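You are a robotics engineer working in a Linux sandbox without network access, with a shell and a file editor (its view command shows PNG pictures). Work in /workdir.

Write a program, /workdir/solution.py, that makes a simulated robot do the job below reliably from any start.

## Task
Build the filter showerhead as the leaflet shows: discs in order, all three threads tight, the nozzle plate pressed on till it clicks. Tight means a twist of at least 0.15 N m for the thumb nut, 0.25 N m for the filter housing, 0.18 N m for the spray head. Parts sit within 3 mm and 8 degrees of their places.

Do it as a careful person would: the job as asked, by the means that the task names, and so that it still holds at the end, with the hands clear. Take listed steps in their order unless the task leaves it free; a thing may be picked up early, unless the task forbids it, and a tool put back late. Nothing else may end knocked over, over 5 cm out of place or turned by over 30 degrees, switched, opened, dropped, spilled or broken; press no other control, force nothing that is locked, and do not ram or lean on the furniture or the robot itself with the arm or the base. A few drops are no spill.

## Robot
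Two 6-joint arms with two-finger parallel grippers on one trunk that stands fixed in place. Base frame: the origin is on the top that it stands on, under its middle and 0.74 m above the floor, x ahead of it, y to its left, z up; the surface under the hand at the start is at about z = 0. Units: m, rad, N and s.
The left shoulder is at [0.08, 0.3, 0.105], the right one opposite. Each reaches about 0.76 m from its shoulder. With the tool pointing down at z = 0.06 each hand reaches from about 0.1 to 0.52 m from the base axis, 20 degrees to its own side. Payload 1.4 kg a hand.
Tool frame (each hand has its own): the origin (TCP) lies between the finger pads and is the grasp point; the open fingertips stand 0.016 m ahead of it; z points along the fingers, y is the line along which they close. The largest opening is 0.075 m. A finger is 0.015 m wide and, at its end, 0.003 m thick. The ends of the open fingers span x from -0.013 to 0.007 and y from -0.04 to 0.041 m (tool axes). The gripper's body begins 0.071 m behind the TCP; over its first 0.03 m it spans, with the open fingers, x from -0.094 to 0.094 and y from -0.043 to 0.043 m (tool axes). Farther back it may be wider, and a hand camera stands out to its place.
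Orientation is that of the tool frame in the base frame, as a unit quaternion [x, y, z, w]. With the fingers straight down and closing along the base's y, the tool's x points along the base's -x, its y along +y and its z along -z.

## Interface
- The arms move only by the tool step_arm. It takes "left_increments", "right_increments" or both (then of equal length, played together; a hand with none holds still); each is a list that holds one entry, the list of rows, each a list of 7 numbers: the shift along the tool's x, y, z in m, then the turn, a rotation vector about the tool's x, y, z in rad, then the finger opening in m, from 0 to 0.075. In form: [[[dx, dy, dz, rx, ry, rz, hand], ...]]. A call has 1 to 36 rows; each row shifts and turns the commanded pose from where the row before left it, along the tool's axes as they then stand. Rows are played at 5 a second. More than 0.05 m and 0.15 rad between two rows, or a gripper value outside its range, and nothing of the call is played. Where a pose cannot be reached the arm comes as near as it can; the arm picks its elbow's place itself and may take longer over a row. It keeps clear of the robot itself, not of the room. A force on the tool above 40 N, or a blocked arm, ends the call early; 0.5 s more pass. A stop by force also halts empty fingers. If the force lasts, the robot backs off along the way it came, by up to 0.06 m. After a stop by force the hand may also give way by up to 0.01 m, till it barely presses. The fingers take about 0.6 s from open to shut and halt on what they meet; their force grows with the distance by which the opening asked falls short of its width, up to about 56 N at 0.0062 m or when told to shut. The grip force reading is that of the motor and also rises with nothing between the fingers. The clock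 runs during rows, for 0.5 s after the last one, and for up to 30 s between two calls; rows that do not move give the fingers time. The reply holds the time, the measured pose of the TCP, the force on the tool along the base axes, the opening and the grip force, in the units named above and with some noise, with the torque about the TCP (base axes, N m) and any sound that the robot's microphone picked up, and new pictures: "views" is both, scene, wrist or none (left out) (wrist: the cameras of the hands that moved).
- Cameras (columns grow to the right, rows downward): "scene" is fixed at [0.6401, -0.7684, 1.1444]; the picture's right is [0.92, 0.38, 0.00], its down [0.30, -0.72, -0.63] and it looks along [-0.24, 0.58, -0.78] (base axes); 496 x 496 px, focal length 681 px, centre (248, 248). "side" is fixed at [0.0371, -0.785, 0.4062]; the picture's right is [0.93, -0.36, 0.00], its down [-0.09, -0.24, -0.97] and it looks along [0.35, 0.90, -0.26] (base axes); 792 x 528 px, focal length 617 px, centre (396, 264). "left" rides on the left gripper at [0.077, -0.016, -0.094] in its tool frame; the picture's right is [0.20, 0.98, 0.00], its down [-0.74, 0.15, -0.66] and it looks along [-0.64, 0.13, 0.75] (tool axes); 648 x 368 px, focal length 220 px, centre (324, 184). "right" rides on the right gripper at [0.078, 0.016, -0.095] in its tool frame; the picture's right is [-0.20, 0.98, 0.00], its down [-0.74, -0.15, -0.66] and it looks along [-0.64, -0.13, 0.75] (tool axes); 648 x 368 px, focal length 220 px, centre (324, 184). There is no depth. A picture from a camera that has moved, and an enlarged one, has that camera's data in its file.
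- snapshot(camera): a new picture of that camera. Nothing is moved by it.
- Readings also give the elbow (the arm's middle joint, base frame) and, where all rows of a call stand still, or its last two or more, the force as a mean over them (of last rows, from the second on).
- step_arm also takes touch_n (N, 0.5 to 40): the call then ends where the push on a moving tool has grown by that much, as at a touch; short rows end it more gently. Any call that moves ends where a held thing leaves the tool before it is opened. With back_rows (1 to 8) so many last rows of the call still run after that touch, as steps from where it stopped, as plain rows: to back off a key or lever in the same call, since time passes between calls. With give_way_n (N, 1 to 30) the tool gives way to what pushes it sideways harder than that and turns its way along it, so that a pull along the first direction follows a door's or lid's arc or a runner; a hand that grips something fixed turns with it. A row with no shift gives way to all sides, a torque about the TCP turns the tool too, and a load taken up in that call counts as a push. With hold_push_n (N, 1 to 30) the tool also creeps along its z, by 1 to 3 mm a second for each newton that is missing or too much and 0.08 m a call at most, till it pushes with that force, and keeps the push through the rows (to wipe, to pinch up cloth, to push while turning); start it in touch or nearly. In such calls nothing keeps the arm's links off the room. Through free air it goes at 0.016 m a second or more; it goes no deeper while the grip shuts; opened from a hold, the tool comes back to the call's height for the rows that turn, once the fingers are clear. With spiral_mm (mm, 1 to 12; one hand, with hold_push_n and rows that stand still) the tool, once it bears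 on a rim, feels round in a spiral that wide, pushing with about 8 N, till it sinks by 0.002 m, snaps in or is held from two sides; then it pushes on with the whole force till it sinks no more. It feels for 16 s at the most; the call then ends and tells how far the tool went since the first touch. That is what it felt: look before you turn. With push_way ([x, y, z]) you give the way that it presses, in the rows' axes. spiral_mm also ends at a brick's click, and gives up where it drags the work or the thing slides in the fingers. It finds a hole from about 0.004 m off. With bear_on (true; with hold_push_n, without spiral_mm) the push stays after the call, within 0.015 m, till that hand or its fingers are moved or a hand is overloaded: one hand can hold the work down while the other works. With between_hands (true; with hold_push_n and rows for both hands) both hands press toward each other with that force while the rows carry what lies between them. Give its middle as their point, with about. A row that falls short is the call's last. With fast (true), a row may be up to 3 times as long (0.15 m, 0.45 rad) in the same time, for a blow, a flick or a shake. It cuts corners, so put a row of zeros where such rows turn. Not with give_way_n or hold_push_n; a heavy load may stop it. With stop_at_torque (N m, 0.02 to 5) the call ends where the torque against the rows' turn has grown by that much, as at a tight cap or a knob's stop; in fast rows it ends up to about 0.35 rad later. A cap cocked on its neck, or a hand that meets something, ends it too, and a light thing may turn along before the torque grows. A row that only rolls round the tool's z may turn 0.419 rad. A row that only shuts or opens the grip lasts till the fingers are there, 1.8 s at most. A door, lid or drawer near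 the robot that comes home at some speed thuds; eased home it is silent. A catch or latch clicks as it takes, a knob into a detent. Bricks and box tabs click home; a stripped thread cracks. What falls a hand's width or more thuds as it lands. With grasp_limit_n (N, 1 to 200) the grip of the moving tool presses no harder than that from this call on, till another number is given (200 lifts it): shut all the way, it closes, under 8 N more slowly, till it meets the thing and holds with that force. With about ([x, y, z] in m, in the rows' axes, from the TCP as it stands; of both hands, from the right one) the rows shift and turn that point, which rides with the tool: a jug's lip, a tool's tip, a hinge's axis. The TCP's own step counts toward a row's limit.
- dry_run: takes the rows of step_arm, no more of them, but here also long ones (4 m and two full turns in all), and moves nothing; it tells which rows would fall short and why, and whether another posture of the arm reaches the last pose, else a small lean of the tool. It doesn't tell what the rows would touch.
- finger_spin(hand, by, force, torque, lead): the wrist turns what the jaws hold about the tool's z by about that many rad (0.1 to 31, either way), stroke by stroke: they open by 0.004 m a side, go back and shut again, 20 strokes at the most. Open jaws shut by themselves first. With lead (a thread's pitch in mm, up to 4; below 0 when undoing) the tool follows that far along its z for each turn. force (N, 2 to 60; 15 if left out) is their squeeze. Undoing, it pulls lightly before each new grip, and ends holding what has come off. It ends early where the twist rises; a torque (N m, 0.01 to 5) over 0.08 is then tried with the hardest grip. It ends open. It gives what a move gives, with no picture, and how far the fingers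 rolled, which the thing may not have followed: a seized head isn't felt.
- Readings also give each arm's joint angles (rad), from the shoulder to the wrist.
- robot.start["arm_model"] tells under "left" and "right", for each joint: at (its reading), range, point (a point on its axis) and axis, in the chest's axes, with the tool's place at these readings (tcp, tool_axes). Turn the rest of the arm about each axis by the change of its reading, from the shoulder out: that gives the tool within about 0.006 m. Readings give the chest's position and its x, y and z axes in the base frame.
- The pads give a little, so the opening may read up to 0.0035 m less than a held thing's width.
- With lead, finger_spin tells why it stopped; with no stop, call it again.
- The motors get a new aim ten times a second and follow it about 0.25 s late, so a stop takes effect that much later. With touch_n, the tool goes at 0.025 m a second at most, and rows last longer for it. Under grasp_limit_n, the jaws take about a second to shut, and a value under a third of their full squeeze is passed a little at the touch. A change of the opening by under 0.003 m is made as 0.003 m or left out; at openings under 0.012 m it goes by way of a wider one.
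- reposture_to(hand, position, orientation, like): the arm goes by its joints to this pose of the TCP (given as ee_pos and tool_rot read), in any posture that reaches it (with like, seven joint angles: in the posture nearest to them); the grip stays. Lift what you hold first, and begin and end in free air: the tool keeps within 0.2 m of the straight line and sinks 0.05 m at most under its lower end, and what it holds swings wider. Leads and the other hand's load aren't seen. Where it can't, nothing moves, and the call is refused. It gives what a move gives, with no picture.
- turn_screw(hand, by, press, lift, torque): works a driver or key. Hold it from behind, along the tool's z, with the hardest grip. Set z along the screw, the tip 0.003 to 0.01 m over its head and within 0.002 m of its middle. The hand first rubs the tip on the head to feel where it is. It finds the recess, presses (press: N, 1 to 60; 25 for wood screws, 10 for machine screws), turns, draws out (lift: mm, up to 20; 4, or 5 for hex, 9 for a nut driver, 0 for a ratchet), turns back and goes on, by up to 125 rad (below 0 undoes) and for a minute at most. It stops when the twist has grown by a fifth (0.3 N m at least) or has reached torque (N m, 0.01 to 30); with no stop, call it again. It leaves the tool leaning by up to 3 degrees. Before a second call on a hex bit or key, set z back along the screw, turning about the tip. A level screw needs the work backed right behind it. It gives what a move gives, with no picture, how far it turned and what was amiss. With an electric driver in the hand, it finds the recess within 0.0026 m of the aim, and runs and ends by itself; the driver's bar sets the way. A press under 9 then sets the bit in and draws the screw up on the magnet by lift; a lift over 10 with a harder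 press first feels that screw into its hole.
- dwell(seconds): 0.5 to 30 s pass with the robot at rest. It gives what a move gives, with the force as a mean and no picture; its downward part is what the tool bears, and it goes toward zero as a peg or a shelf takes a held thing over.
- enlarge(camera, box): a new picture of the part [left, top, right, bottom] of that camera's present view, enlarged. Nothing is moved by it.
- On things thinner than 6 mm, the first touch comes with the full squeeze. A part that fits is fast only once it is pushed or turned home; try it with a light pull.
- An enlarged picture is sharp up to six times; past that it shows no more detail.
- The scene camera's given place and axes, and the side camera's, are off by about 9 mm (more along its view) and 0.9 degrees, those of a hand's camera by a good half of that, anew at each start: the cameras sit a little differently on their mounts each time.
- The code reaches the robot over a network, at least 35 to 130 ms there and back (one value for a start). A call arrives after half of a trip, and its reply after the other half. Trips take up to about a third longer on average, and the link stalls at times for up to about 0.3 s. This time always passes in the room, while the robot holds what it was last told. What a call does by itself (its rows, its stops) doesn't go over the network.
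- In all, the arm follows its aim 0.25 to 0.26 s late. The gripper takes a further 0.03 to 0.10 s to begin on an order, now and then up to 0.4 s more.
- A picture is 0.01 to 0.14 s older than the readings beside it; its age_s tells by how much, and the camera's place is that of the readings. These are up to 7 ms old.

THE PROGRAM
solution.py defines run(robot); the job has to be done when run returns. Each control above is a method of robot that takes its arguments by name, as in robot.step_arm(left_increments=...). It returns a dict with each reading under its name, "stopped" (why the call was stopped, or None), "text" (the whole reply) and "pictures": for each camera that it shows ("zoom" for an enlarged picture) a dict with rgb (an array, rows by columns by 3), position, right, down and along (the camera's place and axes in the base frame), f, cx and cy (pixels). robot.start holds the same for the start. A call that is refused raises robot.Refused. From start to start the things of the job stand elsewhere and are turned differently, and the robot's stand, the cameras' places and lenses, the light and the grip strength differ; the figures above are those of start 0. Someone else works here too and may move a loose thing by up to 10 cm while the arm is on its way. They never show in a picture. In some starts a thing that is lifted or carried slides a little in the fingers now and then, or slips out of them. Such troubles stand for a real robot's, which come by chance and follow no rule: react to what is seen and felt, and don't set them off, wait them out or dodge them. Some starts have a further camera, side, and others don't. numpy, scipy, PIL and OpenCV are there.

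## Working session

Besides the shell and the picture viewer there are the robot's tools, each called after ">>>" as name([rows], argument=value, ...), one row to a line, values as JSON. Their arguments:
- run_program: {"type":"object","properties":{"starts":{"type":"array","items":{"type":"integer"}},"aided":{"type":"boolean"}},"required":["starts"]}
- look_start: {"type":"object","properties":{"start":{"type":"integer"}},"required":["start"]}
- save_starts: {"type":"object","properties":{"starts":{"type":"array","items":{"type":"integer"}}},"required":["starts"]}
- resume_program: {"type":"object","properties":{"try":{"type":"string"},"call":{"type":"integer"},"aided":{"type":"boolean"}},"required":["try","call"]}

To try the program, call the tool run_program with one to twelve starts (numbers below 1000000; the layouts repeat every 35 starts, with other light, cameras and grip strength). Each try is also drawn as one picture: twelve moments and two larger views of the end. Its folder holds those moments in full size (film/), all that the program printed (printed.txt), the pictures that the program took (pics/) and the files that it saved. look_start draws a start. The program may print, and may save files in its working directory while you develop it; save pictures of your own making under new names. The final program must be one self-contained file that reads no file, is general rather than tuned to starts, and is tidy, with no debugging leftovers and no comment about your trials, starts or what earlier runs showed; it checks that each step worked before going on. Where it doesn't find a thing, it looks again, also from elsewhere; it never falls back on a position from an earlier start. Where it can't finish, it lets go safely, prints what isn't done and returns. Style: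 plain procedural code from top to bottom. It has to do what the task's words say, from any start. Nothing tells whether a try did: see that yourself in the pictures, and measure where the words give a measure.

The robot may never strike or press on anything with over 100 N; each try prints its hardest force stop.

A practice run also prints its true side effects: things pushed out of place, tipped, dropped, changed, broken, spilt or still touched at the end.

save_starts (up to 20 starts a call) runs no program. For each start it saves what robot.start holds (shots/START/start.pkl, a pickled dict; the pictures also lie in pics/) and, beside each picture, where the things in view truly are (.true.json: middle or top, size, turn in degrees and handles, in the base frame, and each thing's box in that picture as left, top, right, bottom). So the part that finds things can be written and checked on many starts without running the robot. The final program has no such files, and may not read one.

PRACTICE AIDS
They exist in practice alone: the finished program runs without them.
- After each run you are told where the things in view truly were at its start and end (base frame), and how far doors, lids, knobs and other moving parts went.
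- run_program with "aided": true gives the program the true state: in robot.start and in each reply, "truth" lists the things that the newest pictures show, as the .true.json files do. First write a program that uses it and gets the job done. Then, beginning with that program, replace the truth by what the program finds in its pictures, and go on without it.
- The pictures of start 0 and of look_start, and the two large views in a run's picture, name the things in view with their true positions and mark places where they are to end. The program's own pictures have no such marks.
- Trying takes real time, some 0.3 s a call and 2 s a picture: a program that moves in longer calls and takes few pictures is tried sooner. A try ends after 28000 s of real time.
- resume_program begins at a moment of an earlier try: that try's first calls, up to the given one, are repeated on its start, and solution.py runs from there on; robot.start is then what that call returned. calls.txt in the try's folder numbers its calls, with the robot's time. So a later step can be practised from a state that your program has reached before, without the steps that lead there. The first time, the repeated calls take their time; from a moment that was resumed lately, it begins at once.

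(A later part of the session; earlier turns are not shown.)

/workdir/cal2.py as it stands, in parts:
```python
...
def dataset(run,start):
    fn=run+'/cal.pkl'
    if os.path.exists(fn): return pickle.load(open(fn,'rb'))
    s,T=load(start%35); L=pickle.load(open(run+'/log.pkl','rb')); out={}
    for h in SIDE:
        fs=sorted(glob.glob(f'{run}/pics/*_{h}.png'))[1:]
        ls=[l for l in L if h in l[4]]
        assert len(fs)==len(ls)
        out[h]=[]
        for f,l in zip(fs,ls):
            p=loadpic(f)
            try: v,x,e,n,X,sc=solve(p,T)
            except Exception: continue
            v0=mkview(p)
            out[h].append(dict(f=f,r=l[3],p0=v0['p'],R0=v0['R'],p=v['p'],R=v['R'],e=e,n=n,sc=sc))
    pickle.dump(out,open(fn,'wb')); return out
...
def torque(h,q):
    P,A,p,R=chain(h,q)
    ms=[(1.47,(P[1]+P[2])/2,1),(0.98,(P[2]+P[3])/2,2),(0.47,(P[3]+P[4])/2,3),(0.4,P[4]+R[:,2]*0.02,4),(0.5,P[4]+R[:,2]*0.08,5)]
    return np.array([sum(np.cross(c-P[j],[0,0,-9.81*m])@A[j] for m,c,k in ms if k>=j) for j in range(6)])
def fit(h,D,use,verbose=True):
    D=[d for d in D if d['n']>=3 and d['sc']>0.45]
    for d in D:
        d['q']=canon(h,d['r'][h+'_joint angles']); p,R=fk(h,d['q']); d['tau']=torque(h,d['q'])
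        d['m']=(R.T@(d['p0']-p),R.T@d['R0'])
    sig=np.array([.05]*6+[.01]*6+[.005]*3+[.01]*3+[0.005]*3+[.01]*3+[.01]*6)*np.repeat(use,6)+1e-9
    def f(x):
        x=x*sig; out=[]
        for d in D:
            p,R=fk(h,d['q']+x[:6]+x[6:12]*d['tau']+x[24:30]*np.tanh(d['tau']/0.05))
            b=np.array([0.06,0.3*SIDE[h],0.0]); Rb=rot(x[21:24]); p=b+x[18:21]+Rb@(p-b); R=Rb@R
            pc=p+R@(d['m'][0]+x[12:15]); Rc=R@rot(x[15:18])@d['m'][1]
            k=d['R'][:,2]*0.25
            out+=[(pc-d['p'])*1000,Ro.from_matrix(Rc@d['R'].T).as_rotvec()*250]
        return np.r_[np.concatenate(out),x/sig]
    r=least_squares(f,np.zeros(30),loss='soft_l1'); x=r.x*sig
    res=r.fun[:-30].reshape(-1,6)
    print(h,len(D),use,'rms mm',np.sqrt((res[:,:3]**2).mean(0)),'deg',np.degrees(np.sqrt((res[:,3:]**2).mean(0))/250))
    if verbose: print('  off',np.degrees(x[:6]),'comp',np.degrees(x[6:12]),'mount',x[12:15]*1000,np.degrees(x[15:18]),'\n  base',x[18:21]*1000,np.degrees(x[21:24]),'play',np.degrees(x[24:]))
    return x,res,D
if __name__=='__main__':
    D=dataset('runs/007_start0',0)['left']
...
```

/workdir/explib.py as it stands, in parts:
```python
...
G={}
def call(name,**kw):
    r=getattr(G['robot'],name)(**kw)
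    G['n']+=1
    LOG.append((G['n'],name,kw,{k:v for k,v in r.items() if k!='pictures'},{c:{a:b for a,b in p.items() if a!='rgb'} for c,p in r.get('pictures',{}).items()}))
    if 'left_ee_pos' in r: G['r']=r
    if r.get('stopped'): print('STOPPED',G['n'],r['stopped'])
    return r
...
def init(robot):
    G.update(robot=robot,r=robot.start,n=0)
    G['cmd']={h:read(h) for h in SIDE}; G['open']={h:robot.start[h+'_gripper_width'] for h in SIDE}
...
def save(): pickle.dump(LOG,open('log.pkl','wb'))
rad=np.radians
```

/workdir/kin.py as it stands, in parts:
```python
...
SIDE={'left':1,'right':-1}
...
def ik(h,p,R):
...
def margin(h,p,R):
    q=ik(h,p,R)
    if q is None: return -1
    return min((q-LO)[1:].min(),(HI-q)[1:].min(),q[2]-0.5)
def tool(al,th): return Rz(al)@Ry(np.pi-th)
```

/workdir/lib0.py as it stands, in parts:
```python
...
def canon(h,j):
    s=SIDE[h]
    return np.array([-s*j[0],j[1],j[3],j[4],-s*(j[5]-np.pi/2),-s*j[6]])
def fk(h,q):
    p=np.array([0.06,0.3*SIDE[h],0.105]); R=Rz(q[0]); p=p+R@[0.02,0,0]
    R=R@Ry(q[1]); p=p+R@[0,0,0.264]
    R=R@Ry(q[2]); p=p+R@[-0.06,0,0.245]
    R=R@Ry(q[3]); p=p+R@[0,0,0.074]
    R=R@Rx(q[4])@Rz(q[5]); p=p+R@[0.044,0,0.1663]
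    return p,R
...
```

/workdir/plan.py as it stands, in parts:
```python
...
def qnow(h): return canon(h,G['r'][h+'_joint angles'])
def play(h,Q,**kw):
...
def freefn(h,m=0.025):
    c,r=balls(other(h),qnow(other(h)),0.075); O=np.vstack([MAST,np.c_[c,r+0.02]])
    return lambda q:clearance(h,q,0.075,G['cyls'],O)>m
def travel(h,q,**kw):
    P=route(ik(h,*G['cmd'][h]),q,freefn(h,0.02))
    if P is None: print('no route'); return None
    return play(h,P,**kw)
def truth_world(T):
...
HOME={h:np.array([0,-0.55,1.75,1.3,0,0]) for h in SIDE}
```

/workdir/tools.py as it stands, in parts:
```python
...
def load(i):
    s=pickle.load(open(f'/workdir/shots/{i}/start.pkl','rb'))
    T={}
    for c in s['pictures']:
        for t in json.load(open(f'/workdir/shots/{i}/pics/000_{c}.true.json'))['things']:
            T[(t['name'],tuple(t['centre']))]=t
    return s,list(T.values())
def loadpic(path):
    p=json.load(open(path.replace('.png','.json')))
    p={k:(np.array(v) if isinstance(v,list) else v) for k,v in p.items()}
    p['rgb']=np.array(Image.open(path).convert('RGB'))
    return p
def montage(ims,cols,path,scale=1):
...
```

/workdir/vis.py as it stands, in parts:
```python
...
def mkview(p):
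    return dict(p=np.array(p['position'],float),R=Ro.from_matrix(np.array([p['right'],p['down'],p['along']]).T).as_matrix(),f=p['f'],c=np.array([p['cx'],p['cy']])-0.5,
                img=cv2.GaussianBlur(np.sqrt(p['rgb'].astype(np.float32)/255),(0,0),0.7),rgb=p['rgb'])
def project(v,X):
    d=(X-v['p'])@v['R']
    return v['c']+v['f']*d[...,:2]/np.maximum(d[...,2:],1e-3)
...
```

```bash
cd /workdir
cat > e4.py <<'E'
def zoom_at(h,P,X,half):
    d=np.array(X)-P['position']; u=np.array([P['cx'],P['cy']])+P['f']*np.array([d@P['right'],d@P['down']])/(d@P['along'])
    x=int(np.clip(u[0]-half*1.76,0,648-half*3.52-1)); y=int(np.clip(u[1]-half,0,368-2*half))
    call('enlarge',camera=h,box=[x,y,x+int(half*3.52),y+2*half])
def look(h,X,th,dist,half,up=0.3,db=0):
    X=np.array(X,float); free=freefn(h,0.03); b=np.arctan2(X[1]-0.3*SIDE[h],X[0]-0.06)+rad(db)
    for da in (0,15,-15,30,-30,45,-45,60,-60,80,-80):
      for k in (1,1.15,1.3):
        R=tool(b+rad(da),rad(th)); s=SIDE[h]
        d=np.array([-0.64,0.13*s,0.75])-up*np.array([-0.74,0.15*s,-0.66]); d/=np.linalg.norm(d)
        p=X-R@(np.array([0.077,-0.016*s,-0.094])+d*dist*k)
        if margin(h,p,R)>0.1 and ik(h,p,R)[2]>0.8 and ik(h,p,R)[1]>-0.9 and free(ik(h,p,R)):
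            r=travel(h,ik(h,p,R),views='wrist'); zoom_at(h,r['pictures'][h],X,half); return
    print('none',X)
def run(robot):
    init(robot); T={(t['name'],t['centre'][0]):t for t in robot.start['truth']}
    truth_world(list(T.values())); D=G['T']; st=G['stand']*[1,1,0]
    for h in SIDE: play(h,[qnow(h),HOME[h]])
    h='left'
    look(h,st+[0,0,0.11],45,0.2,100); look(h,st+[0,0,0.16],45,0.17,40); look(h,st+[0,0,0.065],45,0.19,60);look(h,st+[0,0,0.065],20,0.19,60)
    for n in ('copper filter disc','thumb nut','mesh screen','spray head'):
        look(h,D[n]['centre'],30,0.15,60); look(h,D[n]['centre'],0,0.15,60)
    travel(h,HOME[h]); h='right'
    for n in ('nozzle plate','housing seal','rubber washer','flow limiter','filter housing'):
        look(h,D[n]['centre'],30,0.15,{'filter housing':100,'rubber washer':45,'flow limiter':45}.get(n,65)); look(h,D[n]['centre'],0,0.15,{'filter housing':100,'rubber washer':45,'flow limiter':45}.get(n,65))
    save()
E
cat kin.py explib.py plan.py e4.py > solution.py
```

```text
(no output)
```

>>> run_program(starts=[13], aided=true)

```text
start 13: the program ran to its end; ended at 42 s after 29 calls; force stops 0; side effects: none; picture: runs/010_start13/film.png
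truly, at the start (base frame, m): housing seal middle [0.351, -0.219, 0.019], turned -93.0 degrees; mesh screen middle [0.52, 0.139, 0.004], turned -164.0 degrees; copper filter disc middle [0.49, 0.333, 0.007], turned 81.0 degrees; calcium filter disc middle [0.325, 0.108, 0.007], turned 118.0 degrees; carbon filter disc middle [0.454, 0.245, 0.007], turned -145.0 degrees; clay filter disc middle [0.217, 0.084, 0.007], turned 78.0 degrees; zeolite filter disc middle [0.305, 0.206, 0.007], turned -119.0 degrees; mesh screen middle [0.314, -0.047, 0.004], turned 84.0 degrees; flow limiter middle [0.566, -0.163, 0.01], turned 118.0 degrees; rubber washer middle [0.34, -0.28, 0.02], turned -90.0 degrees; thumb nut middle [0.536, 0.218, 0.007], turned 102.0 degrees; filter housing middle [0.204, -0.409, 0.029], turned 137.0 degrees; spray head middle [0.524, 0.011, 0.031], turned 78.0 degrees; nozzle plate middle [0.494, -0.117, 0.007], turned -17.0 degrees; leaflet middle [0.697, 0.143, 0.133], turned -91.0 degrees
truly, at the end (base frame, m): housing seal middle [0.351, -0.219, 0.019], turned -93.0 degrees; mesh screen middle [0.52, 0.139, 0.004], turned -164.0 degrees; copper filter disc middle [0.49, 0.333, 0.007], turned 81.0 degrees; calcium filter disc middle [0.325, 0.108, 0.007], turned 118.0 degrees; carbon filter disc middle [0.454, 0.245, 0.007], turned -145.0 degrees; clay filter disc middle [0.217, 0.084, 0.007], turned 78.0 degrees; zeolite filter disc middle [0.305, 0.206, 0.007], turned -119.0 degrees; mesh screen middle [0.314, -0.047, 0.004], turned 84.0 degrees; flow limiter middle [0.566, -0.163, 0.01], turned 118.0 degrees; rubber washer middle [0.34, -0.28, 0.02], turned -90.0 degrees; thumb nut middle [0.536, 0.218, 0.007], turned 102.0 degrees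; filter housing middle [0.204, -0.409, 0.029], turned 137.0 degrees; spray head middle [0.524, 0.011, 0.031], turned 78.0 degrees; nozzle plate middle [0.494, -0.117, 0.007], turned -17.0 degrees
none [ 0.421 -0.049  0.065]
none [0.536 0.218 0.007]
none [ 0.314 -0.047  0.004]
none [0.524 0.011 0.031]
none [0.524 0.011 0.031]
none [ 0.494 -0.117  0.007]
none [ 0.494 -0.117  0.007]
none [ 0.566 -0.163  0.01 ]
none [ 0.204 -0.409  0.029]
```

```bash
cd /workdir; python3 - <<'E'
from tools import *
import glob
fs=sorted(glob.glob('runs/010_start13/pics/*zoom.png')); print([f[-12:-9] for f in fs])
ims=[loadpic(f)['rgb'][::-1,::-1] for f in fs]
montage(ims[:12],3,'pics/m.png'); montage(ims[12:],3,'pics/m2.png')
E
```

```text
['005', '007', '009', '012', '014', '017', '019', '023', '025', '028', '030', '032', '035']
```

View /workdir/pics/m.png

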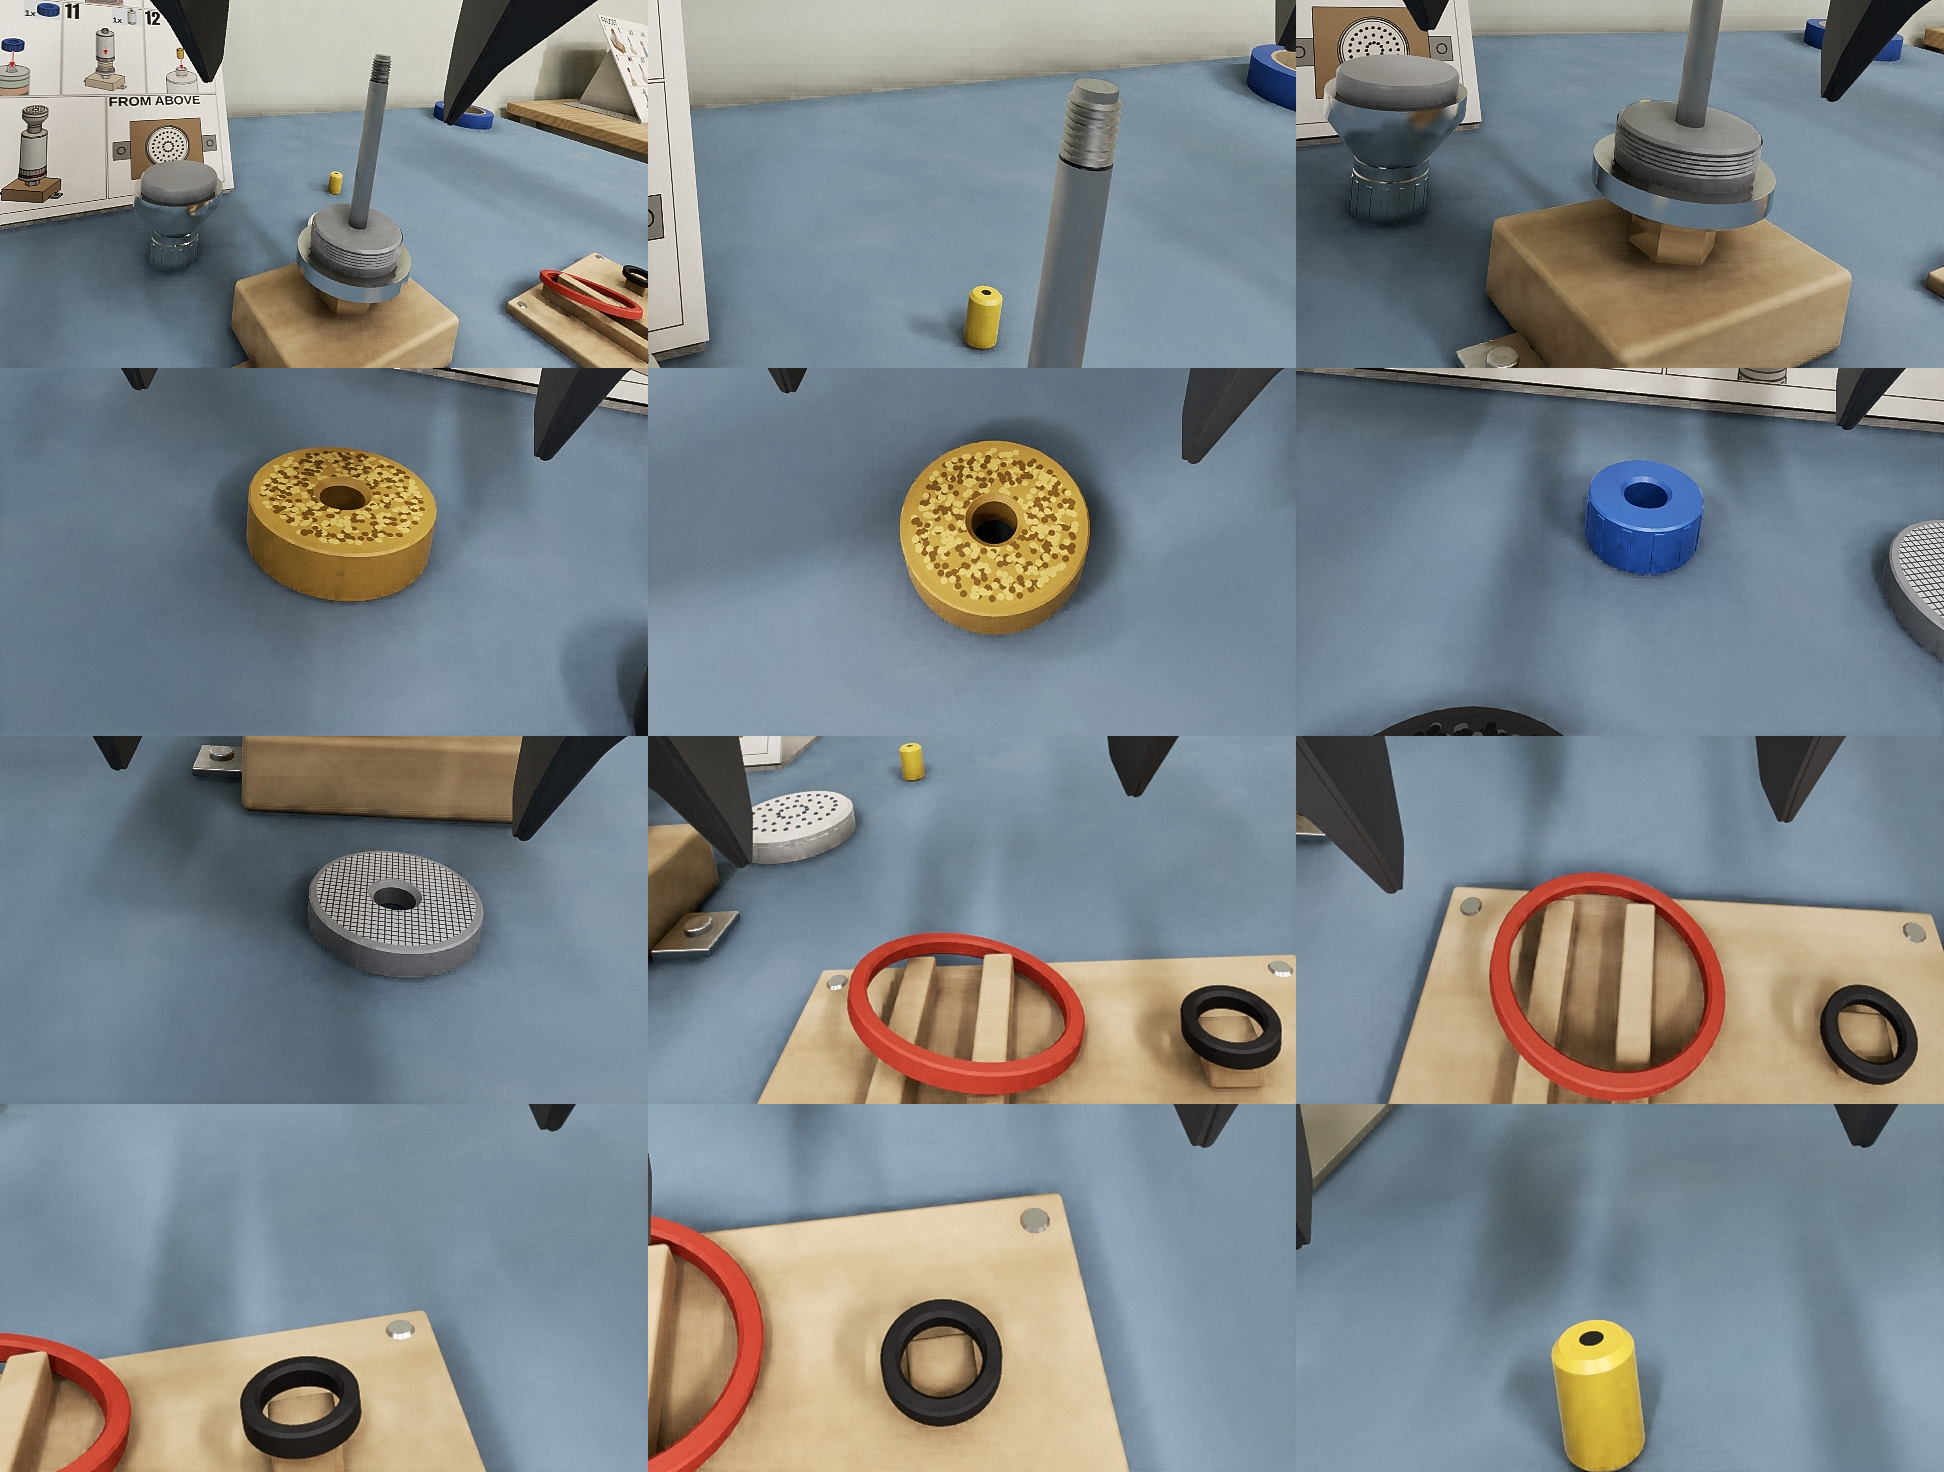

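View /workdir/pics/m2.png

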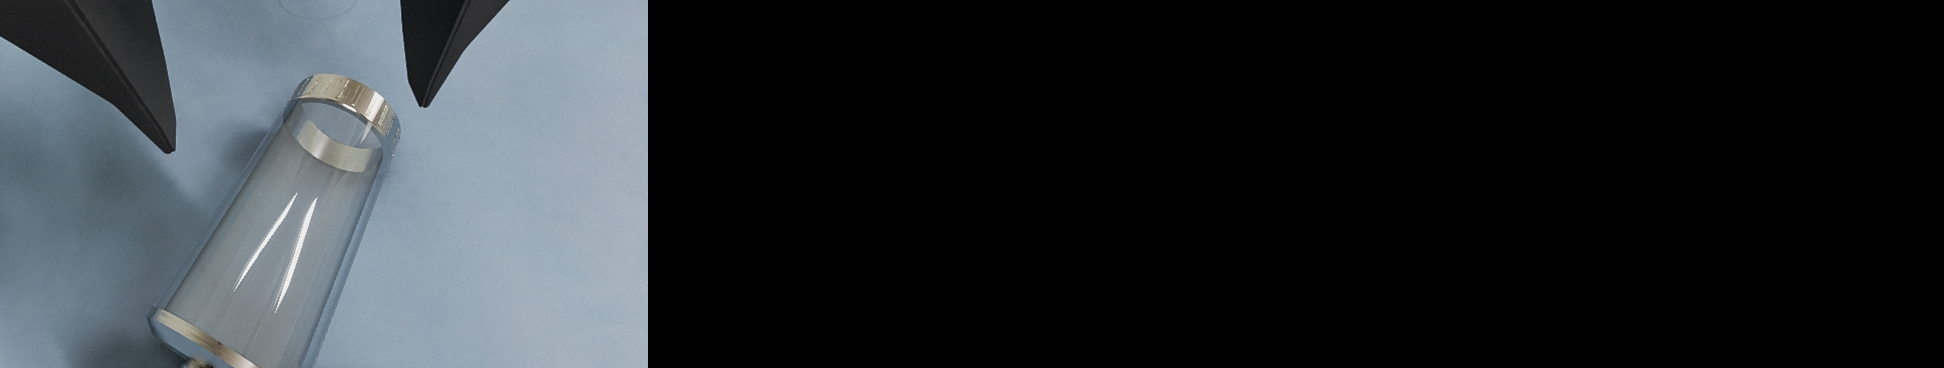

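```bash
cd /workdir; cat > geo1.py <<'E'
from cal2 import *
def model_cam(h,x,d):
    q=canon(h,d['r'][h+'_joint angles']); p,R=fk(h,q); m=(R.T@(d['p0']-p),R.T@d['R0']); tau=torque(h,q)
    p,R=fk(h,q+x[:6]+x[6:12]*tau); b=np.array([0.06,0.3*SIDE[h],0.0]); Rb=rot(x[21:24]); p=b+x[18:21]+Rb@(p-b); R=Rb@R
    return p+R@(m[0]+x[12:15]),R@rot(x[15:18])@m[1]
def zooms(run,X):
    L=pickle.load(open(run+'/log.pkl','rb')); fs=sorted(glob.glob(run+'/pics/*zoom.png')); V=[]
    for l in L:
        if 'right_ee_pos' in l[3]: last=l[3]
        if l[1]=='enlarge':
            h=l[2]['camera']; v=mkview(loadpic(fs[len(V)])); v['p'],v['R']=model_cam(h,X[h],dict(r=last,p0=v['p'],R0=v['R'])); V.append(v)
    return V
def gridpic(v,o,ax,r,z0,z1,s=0.0002):
    ax=np.array(ax,float); u=np.cross(ax,v['p']-o); u/=np.linalg.norm(u)
    a,z=np.meshgrid(np.arange(-r,r,s),np.arange(z1,z0,-s)); m=project(v,o+a[...,None]*u+z[...,None]*ax).astype(np.float32)
    im=cv2.remap(v['rgb'],m[...,0],m[...,1],2)
    for k in range(int(np.ceil(z0*100)),int(z1*100)+1):
        i=min(im.shape[0]-1,int(round((z1-k/100)/s))); im[i,::4]=(255,0,0); cv2.putText(im,str(k*10),(0,i),0,0.4,(255,255,0))
    for k in range(-int(r*100),int(r*100)+1): im[::4,min(im.shape[1]-1,int(round((r+k/100)/s)))]=(255,0,0)
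    return im
if __name__=='__main__':
    D=dataset('runs/009_start13',13); X={h:fit(h,D[h],[1,1,1,1,0],False)[0] for h in SIDE}
    V=zooms('runs/010_start13',X); pickle.dump(V,open('V13.pkl','wb'))
    def r(v,uv): 
        d=v['R']@np.r_[(np.array([647,367])-uv-v['c'])/v['f'],1]; return d/np.linalg.norm(d)
    for i,uv in ((0,(358,225)),(2,(395,122)),(0,(383,57)),(1,(450,86))):
        print(V[i]['p']*1000,[(V[i]['p']+r(V[i],uv)*(z-V[i]['p'][2])/r(V[i],uv)[2])*1000 for z in (0.07,0.075,0.167)])
    o=np.array([0.41,-0.045,0])
    montage([gridpic(V[i],o,[0,0,1],0.045,0.02,0.18) for i in (0,1,2)],3,'pics/m.png')
E
python3 geo1.py
```

```text
left 22 [1, 1, 1, 1, 0] rms mm [0.84 0.65 1.03] deg [0.13 0.16 0.18]
right 21 [1, 1, 1, 1, 0] rms mm [0.7  1.05 0.79] deg [0.08 0.1  0.18]
[259.29  98.16 188.6 ] [array([410.5 , -53.09,  70.  ]), array([404.12, -46.71,  75.  ]), array([286.83,  70.62, 167.  ])]
[248.68 106.16 147.15] [array([415.73, -57.92,  70.  ]), array([404.9 , -47.28,  75.  ]), array([205.7 , 148.37, 167.  ])]
[259.29  98.16 188.6 ] [array([1023.35, -663.55,   70.  ]), array([ 991.14, -631.44,   75.  ]), array([398.44, -40.56, 167.  ])]
[282.66  77.06 223.03] [array([ 625.57, -267.81,   70.  ]), array([ 614.37, -256.54,   75.  ]), array([408.22, -49.21, 167.  ])]
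```

View /workdir/pics/m.png

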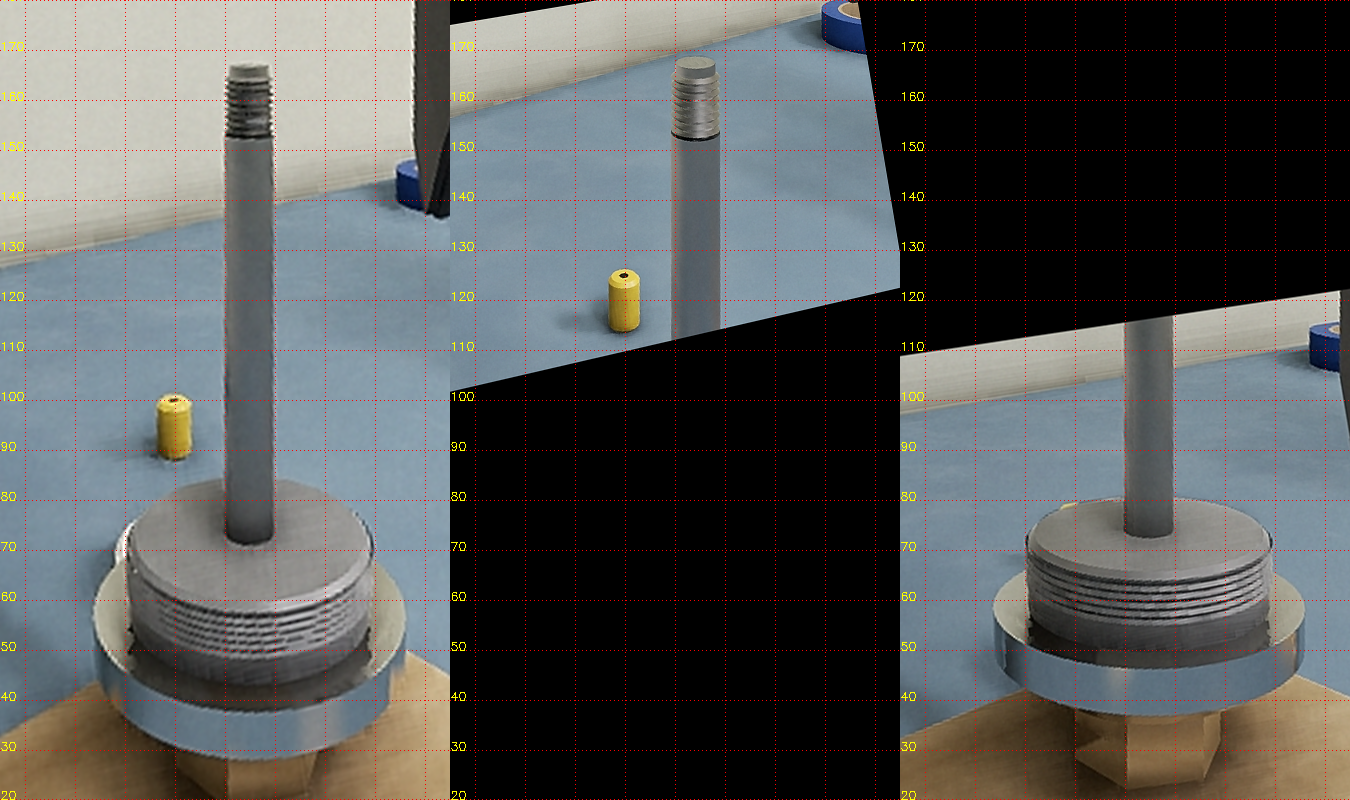

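```bash
cd /workdir; ls; cat kin.py; cat explib.py
```

```text
V13.pkl
cal1.py
cal2.py
cal3.py
e1.py
e2.py
e3.py
e4.py
explib.py
geo1.py
kin.py
lib0.py
pics
plan.py
runs
shots
solution.py
start0
tools.py
vis.py
import numpy as np
def Rx(a): c,s=np.cos(a),np.sin(a); return np.array([[1,0,0],[0,c,-s],[0,s,c]])
def Ry(a): c,s=np.cos(a),np.sin(a); return np.array([[c,0,s],[0,1,0],[-s,0,c]])
def Rz(a): c,s=np.cos(a),np.sin(a); return np.array([[c,-s,0],[s,c,0],[0,0,1]])
SIDE={'left':1,'right':-1}
LO=np.array([-2.583,-1.536,0.035,-1.536,-1.536,-2.059]); HI=np.array([3.019,2.059,3.054,1.536,1.536,2.059])
def canon(h,j):
    s=SIDE[h]
    return np.array([-s*j[0],j[1],j[3],j[4],-s*(j[5]-np.pi/2),-s*j[6]])
def fk(h,q):
    p=np.array([0.06,0.3*SIDE[h],0.105]); R=Rz(q[0]); p=p+R@[0.02,0,0]
    R=R@Ry(q[1]); p=p+R@[0,0,0.264]
    R=R@Ry(q[2]); p=p+R@[-0.06,0,0.245]
    R=R@Ry(q[3]); p=p+R@[0,0,0.074]
    R=R@Rx(q[4])@Rz(q[5]); p=p+R@[0.044,0,0.1663]
    return p,R
def ik(h,p,R):
    W=p-R@[0.044,0,0.1663]-np.array([0.06,0.3*SIDE[h],0.105])
    psi=np.arctan2(W[1],W[0]); M=Rz(psi).T@R
    g=-np.arcsin(M[1,2]); ph=np.arctan2(M[0,2],M[2,2]); 
    if ph<-1: ph+=2*np.pi
    ro=np.arctan2(M[1,0],M[1,1])
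    r=np.hypot(W[0],W[1])-0.02-0.074*np.sin(ph); z=W[2]-0.074*np.cos(ph)
    a=0.264;b=np.hypot(0.06,0.245);d=np.hypot(r,z)
    c=(d*d-a*a-b*b)/(2*a*b)
    if abs(c)>1: return None
    e=np.arccos(c); q1=np.arctan2(r,z)-np.arctan2(b*np.sin(e),a+b*np.cos(e)); q2=e+np.arctan2(0.06,0.245)
    return np.array([psi,q1,q2,ph-q1-q2,g,ro])
def margin(h,p,R):
    q=ik(h,p,R)
    if q is None: return -1
    return min((q-LO)[1:].min(),(HI-q)[1:].min(),q[2]-0.5)
def tool(al,th): return Rz(al)@Ry(np.pi-th)
import pickle, time
import cv2
from scipy.spatial.transform import Rotation as Ro
np.set_printoptions(precision=4,suppress=True,linewidth=200)
LOG=[]
G={}
def call(name,**kw):
    r=getattr(G['robot'],name)(**kw)
    G['n']+=1
    LOG.append((G['n'],name,kw,{k:v for k,v in r.items() if k!='pictures'},{c:{a:b for a,b in p.items() if a!='rgb'} for c,p in r.get('pictures',{}).items()}))
    if 'left_ee_pos' in r: G['r']=r
    if r.get('stopped'): print('STOPPED',G['n'],r['stopped'])
    return r
def read(h):
    r=G['r']; return np.array(r[h+'_ee_pos']),Ro.from_quat(r[h+'_tool_rot']).as_matrix()
def init(robot):
    G.update(robot=robot,r=robot.start,n=0)
    G['cmd']={h:read(h) for h in SIDE}; G['open']={h:robot.start[h+'_gripper_width'] for h in SIDE}
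def rows_to(h,p,R,w=None,step=0.04,rs=0.13,pad=0):
    p0,R0=G['cmd'][h]; p=np.array(p,float)
    if w is not None: G['open'][h]=w
    rv=Ro.from_matrix(R0.T@R).as_rotvec()
    n=int(max(1,np.ceil(np.linalg.norm(p-p0)/step),np.ceil(np.linalg.norm(rv)/rs)))
    rows=[];Rc=R0
    for i in range(n):
        rows.append([*map(float,Rc.T@(p-p0)/n),*map(float,rv/n),G['open'][h]])
        Rc=Rc@Ro.from_rotvec(rv/n).as_matrix()
    rows+=[[0]*6+[G['open'][h]]]*pad
    G['cmd'][h]=(p,R)
    return rows
def go(h,p,R,w=None,step=0.04,pad=0,**kw):
    rows=rows_to(h,p,R,w,step,pad=pad)
    while len(rows)>36:
        call('step_arm',**{h+'_increments':[rows[:36]]}); rows=rows[36:]
    return call('step_arm',**{h+'_increments':[rows]},**kw)
def err(h):
    p,R=read(h); pc,Rc=G['cmd'][h]
    return f"dp {np.round((p-pc)*1000,1)} dr {np.round(np.degrees(Ro.from_matrix(R@Rc.T).as_rotvec()),2)} F {G['r'][h+'_ft_force']} M {G['r'][h+'_moment']} w {G['r'][h+'_gripper_width']} g {G['r'][h+'_grasp_force']} t {G['r']['t']}"
def save(): pickle.dump(LOG,open('log.pkl','wb'))
rad=np.radians
```

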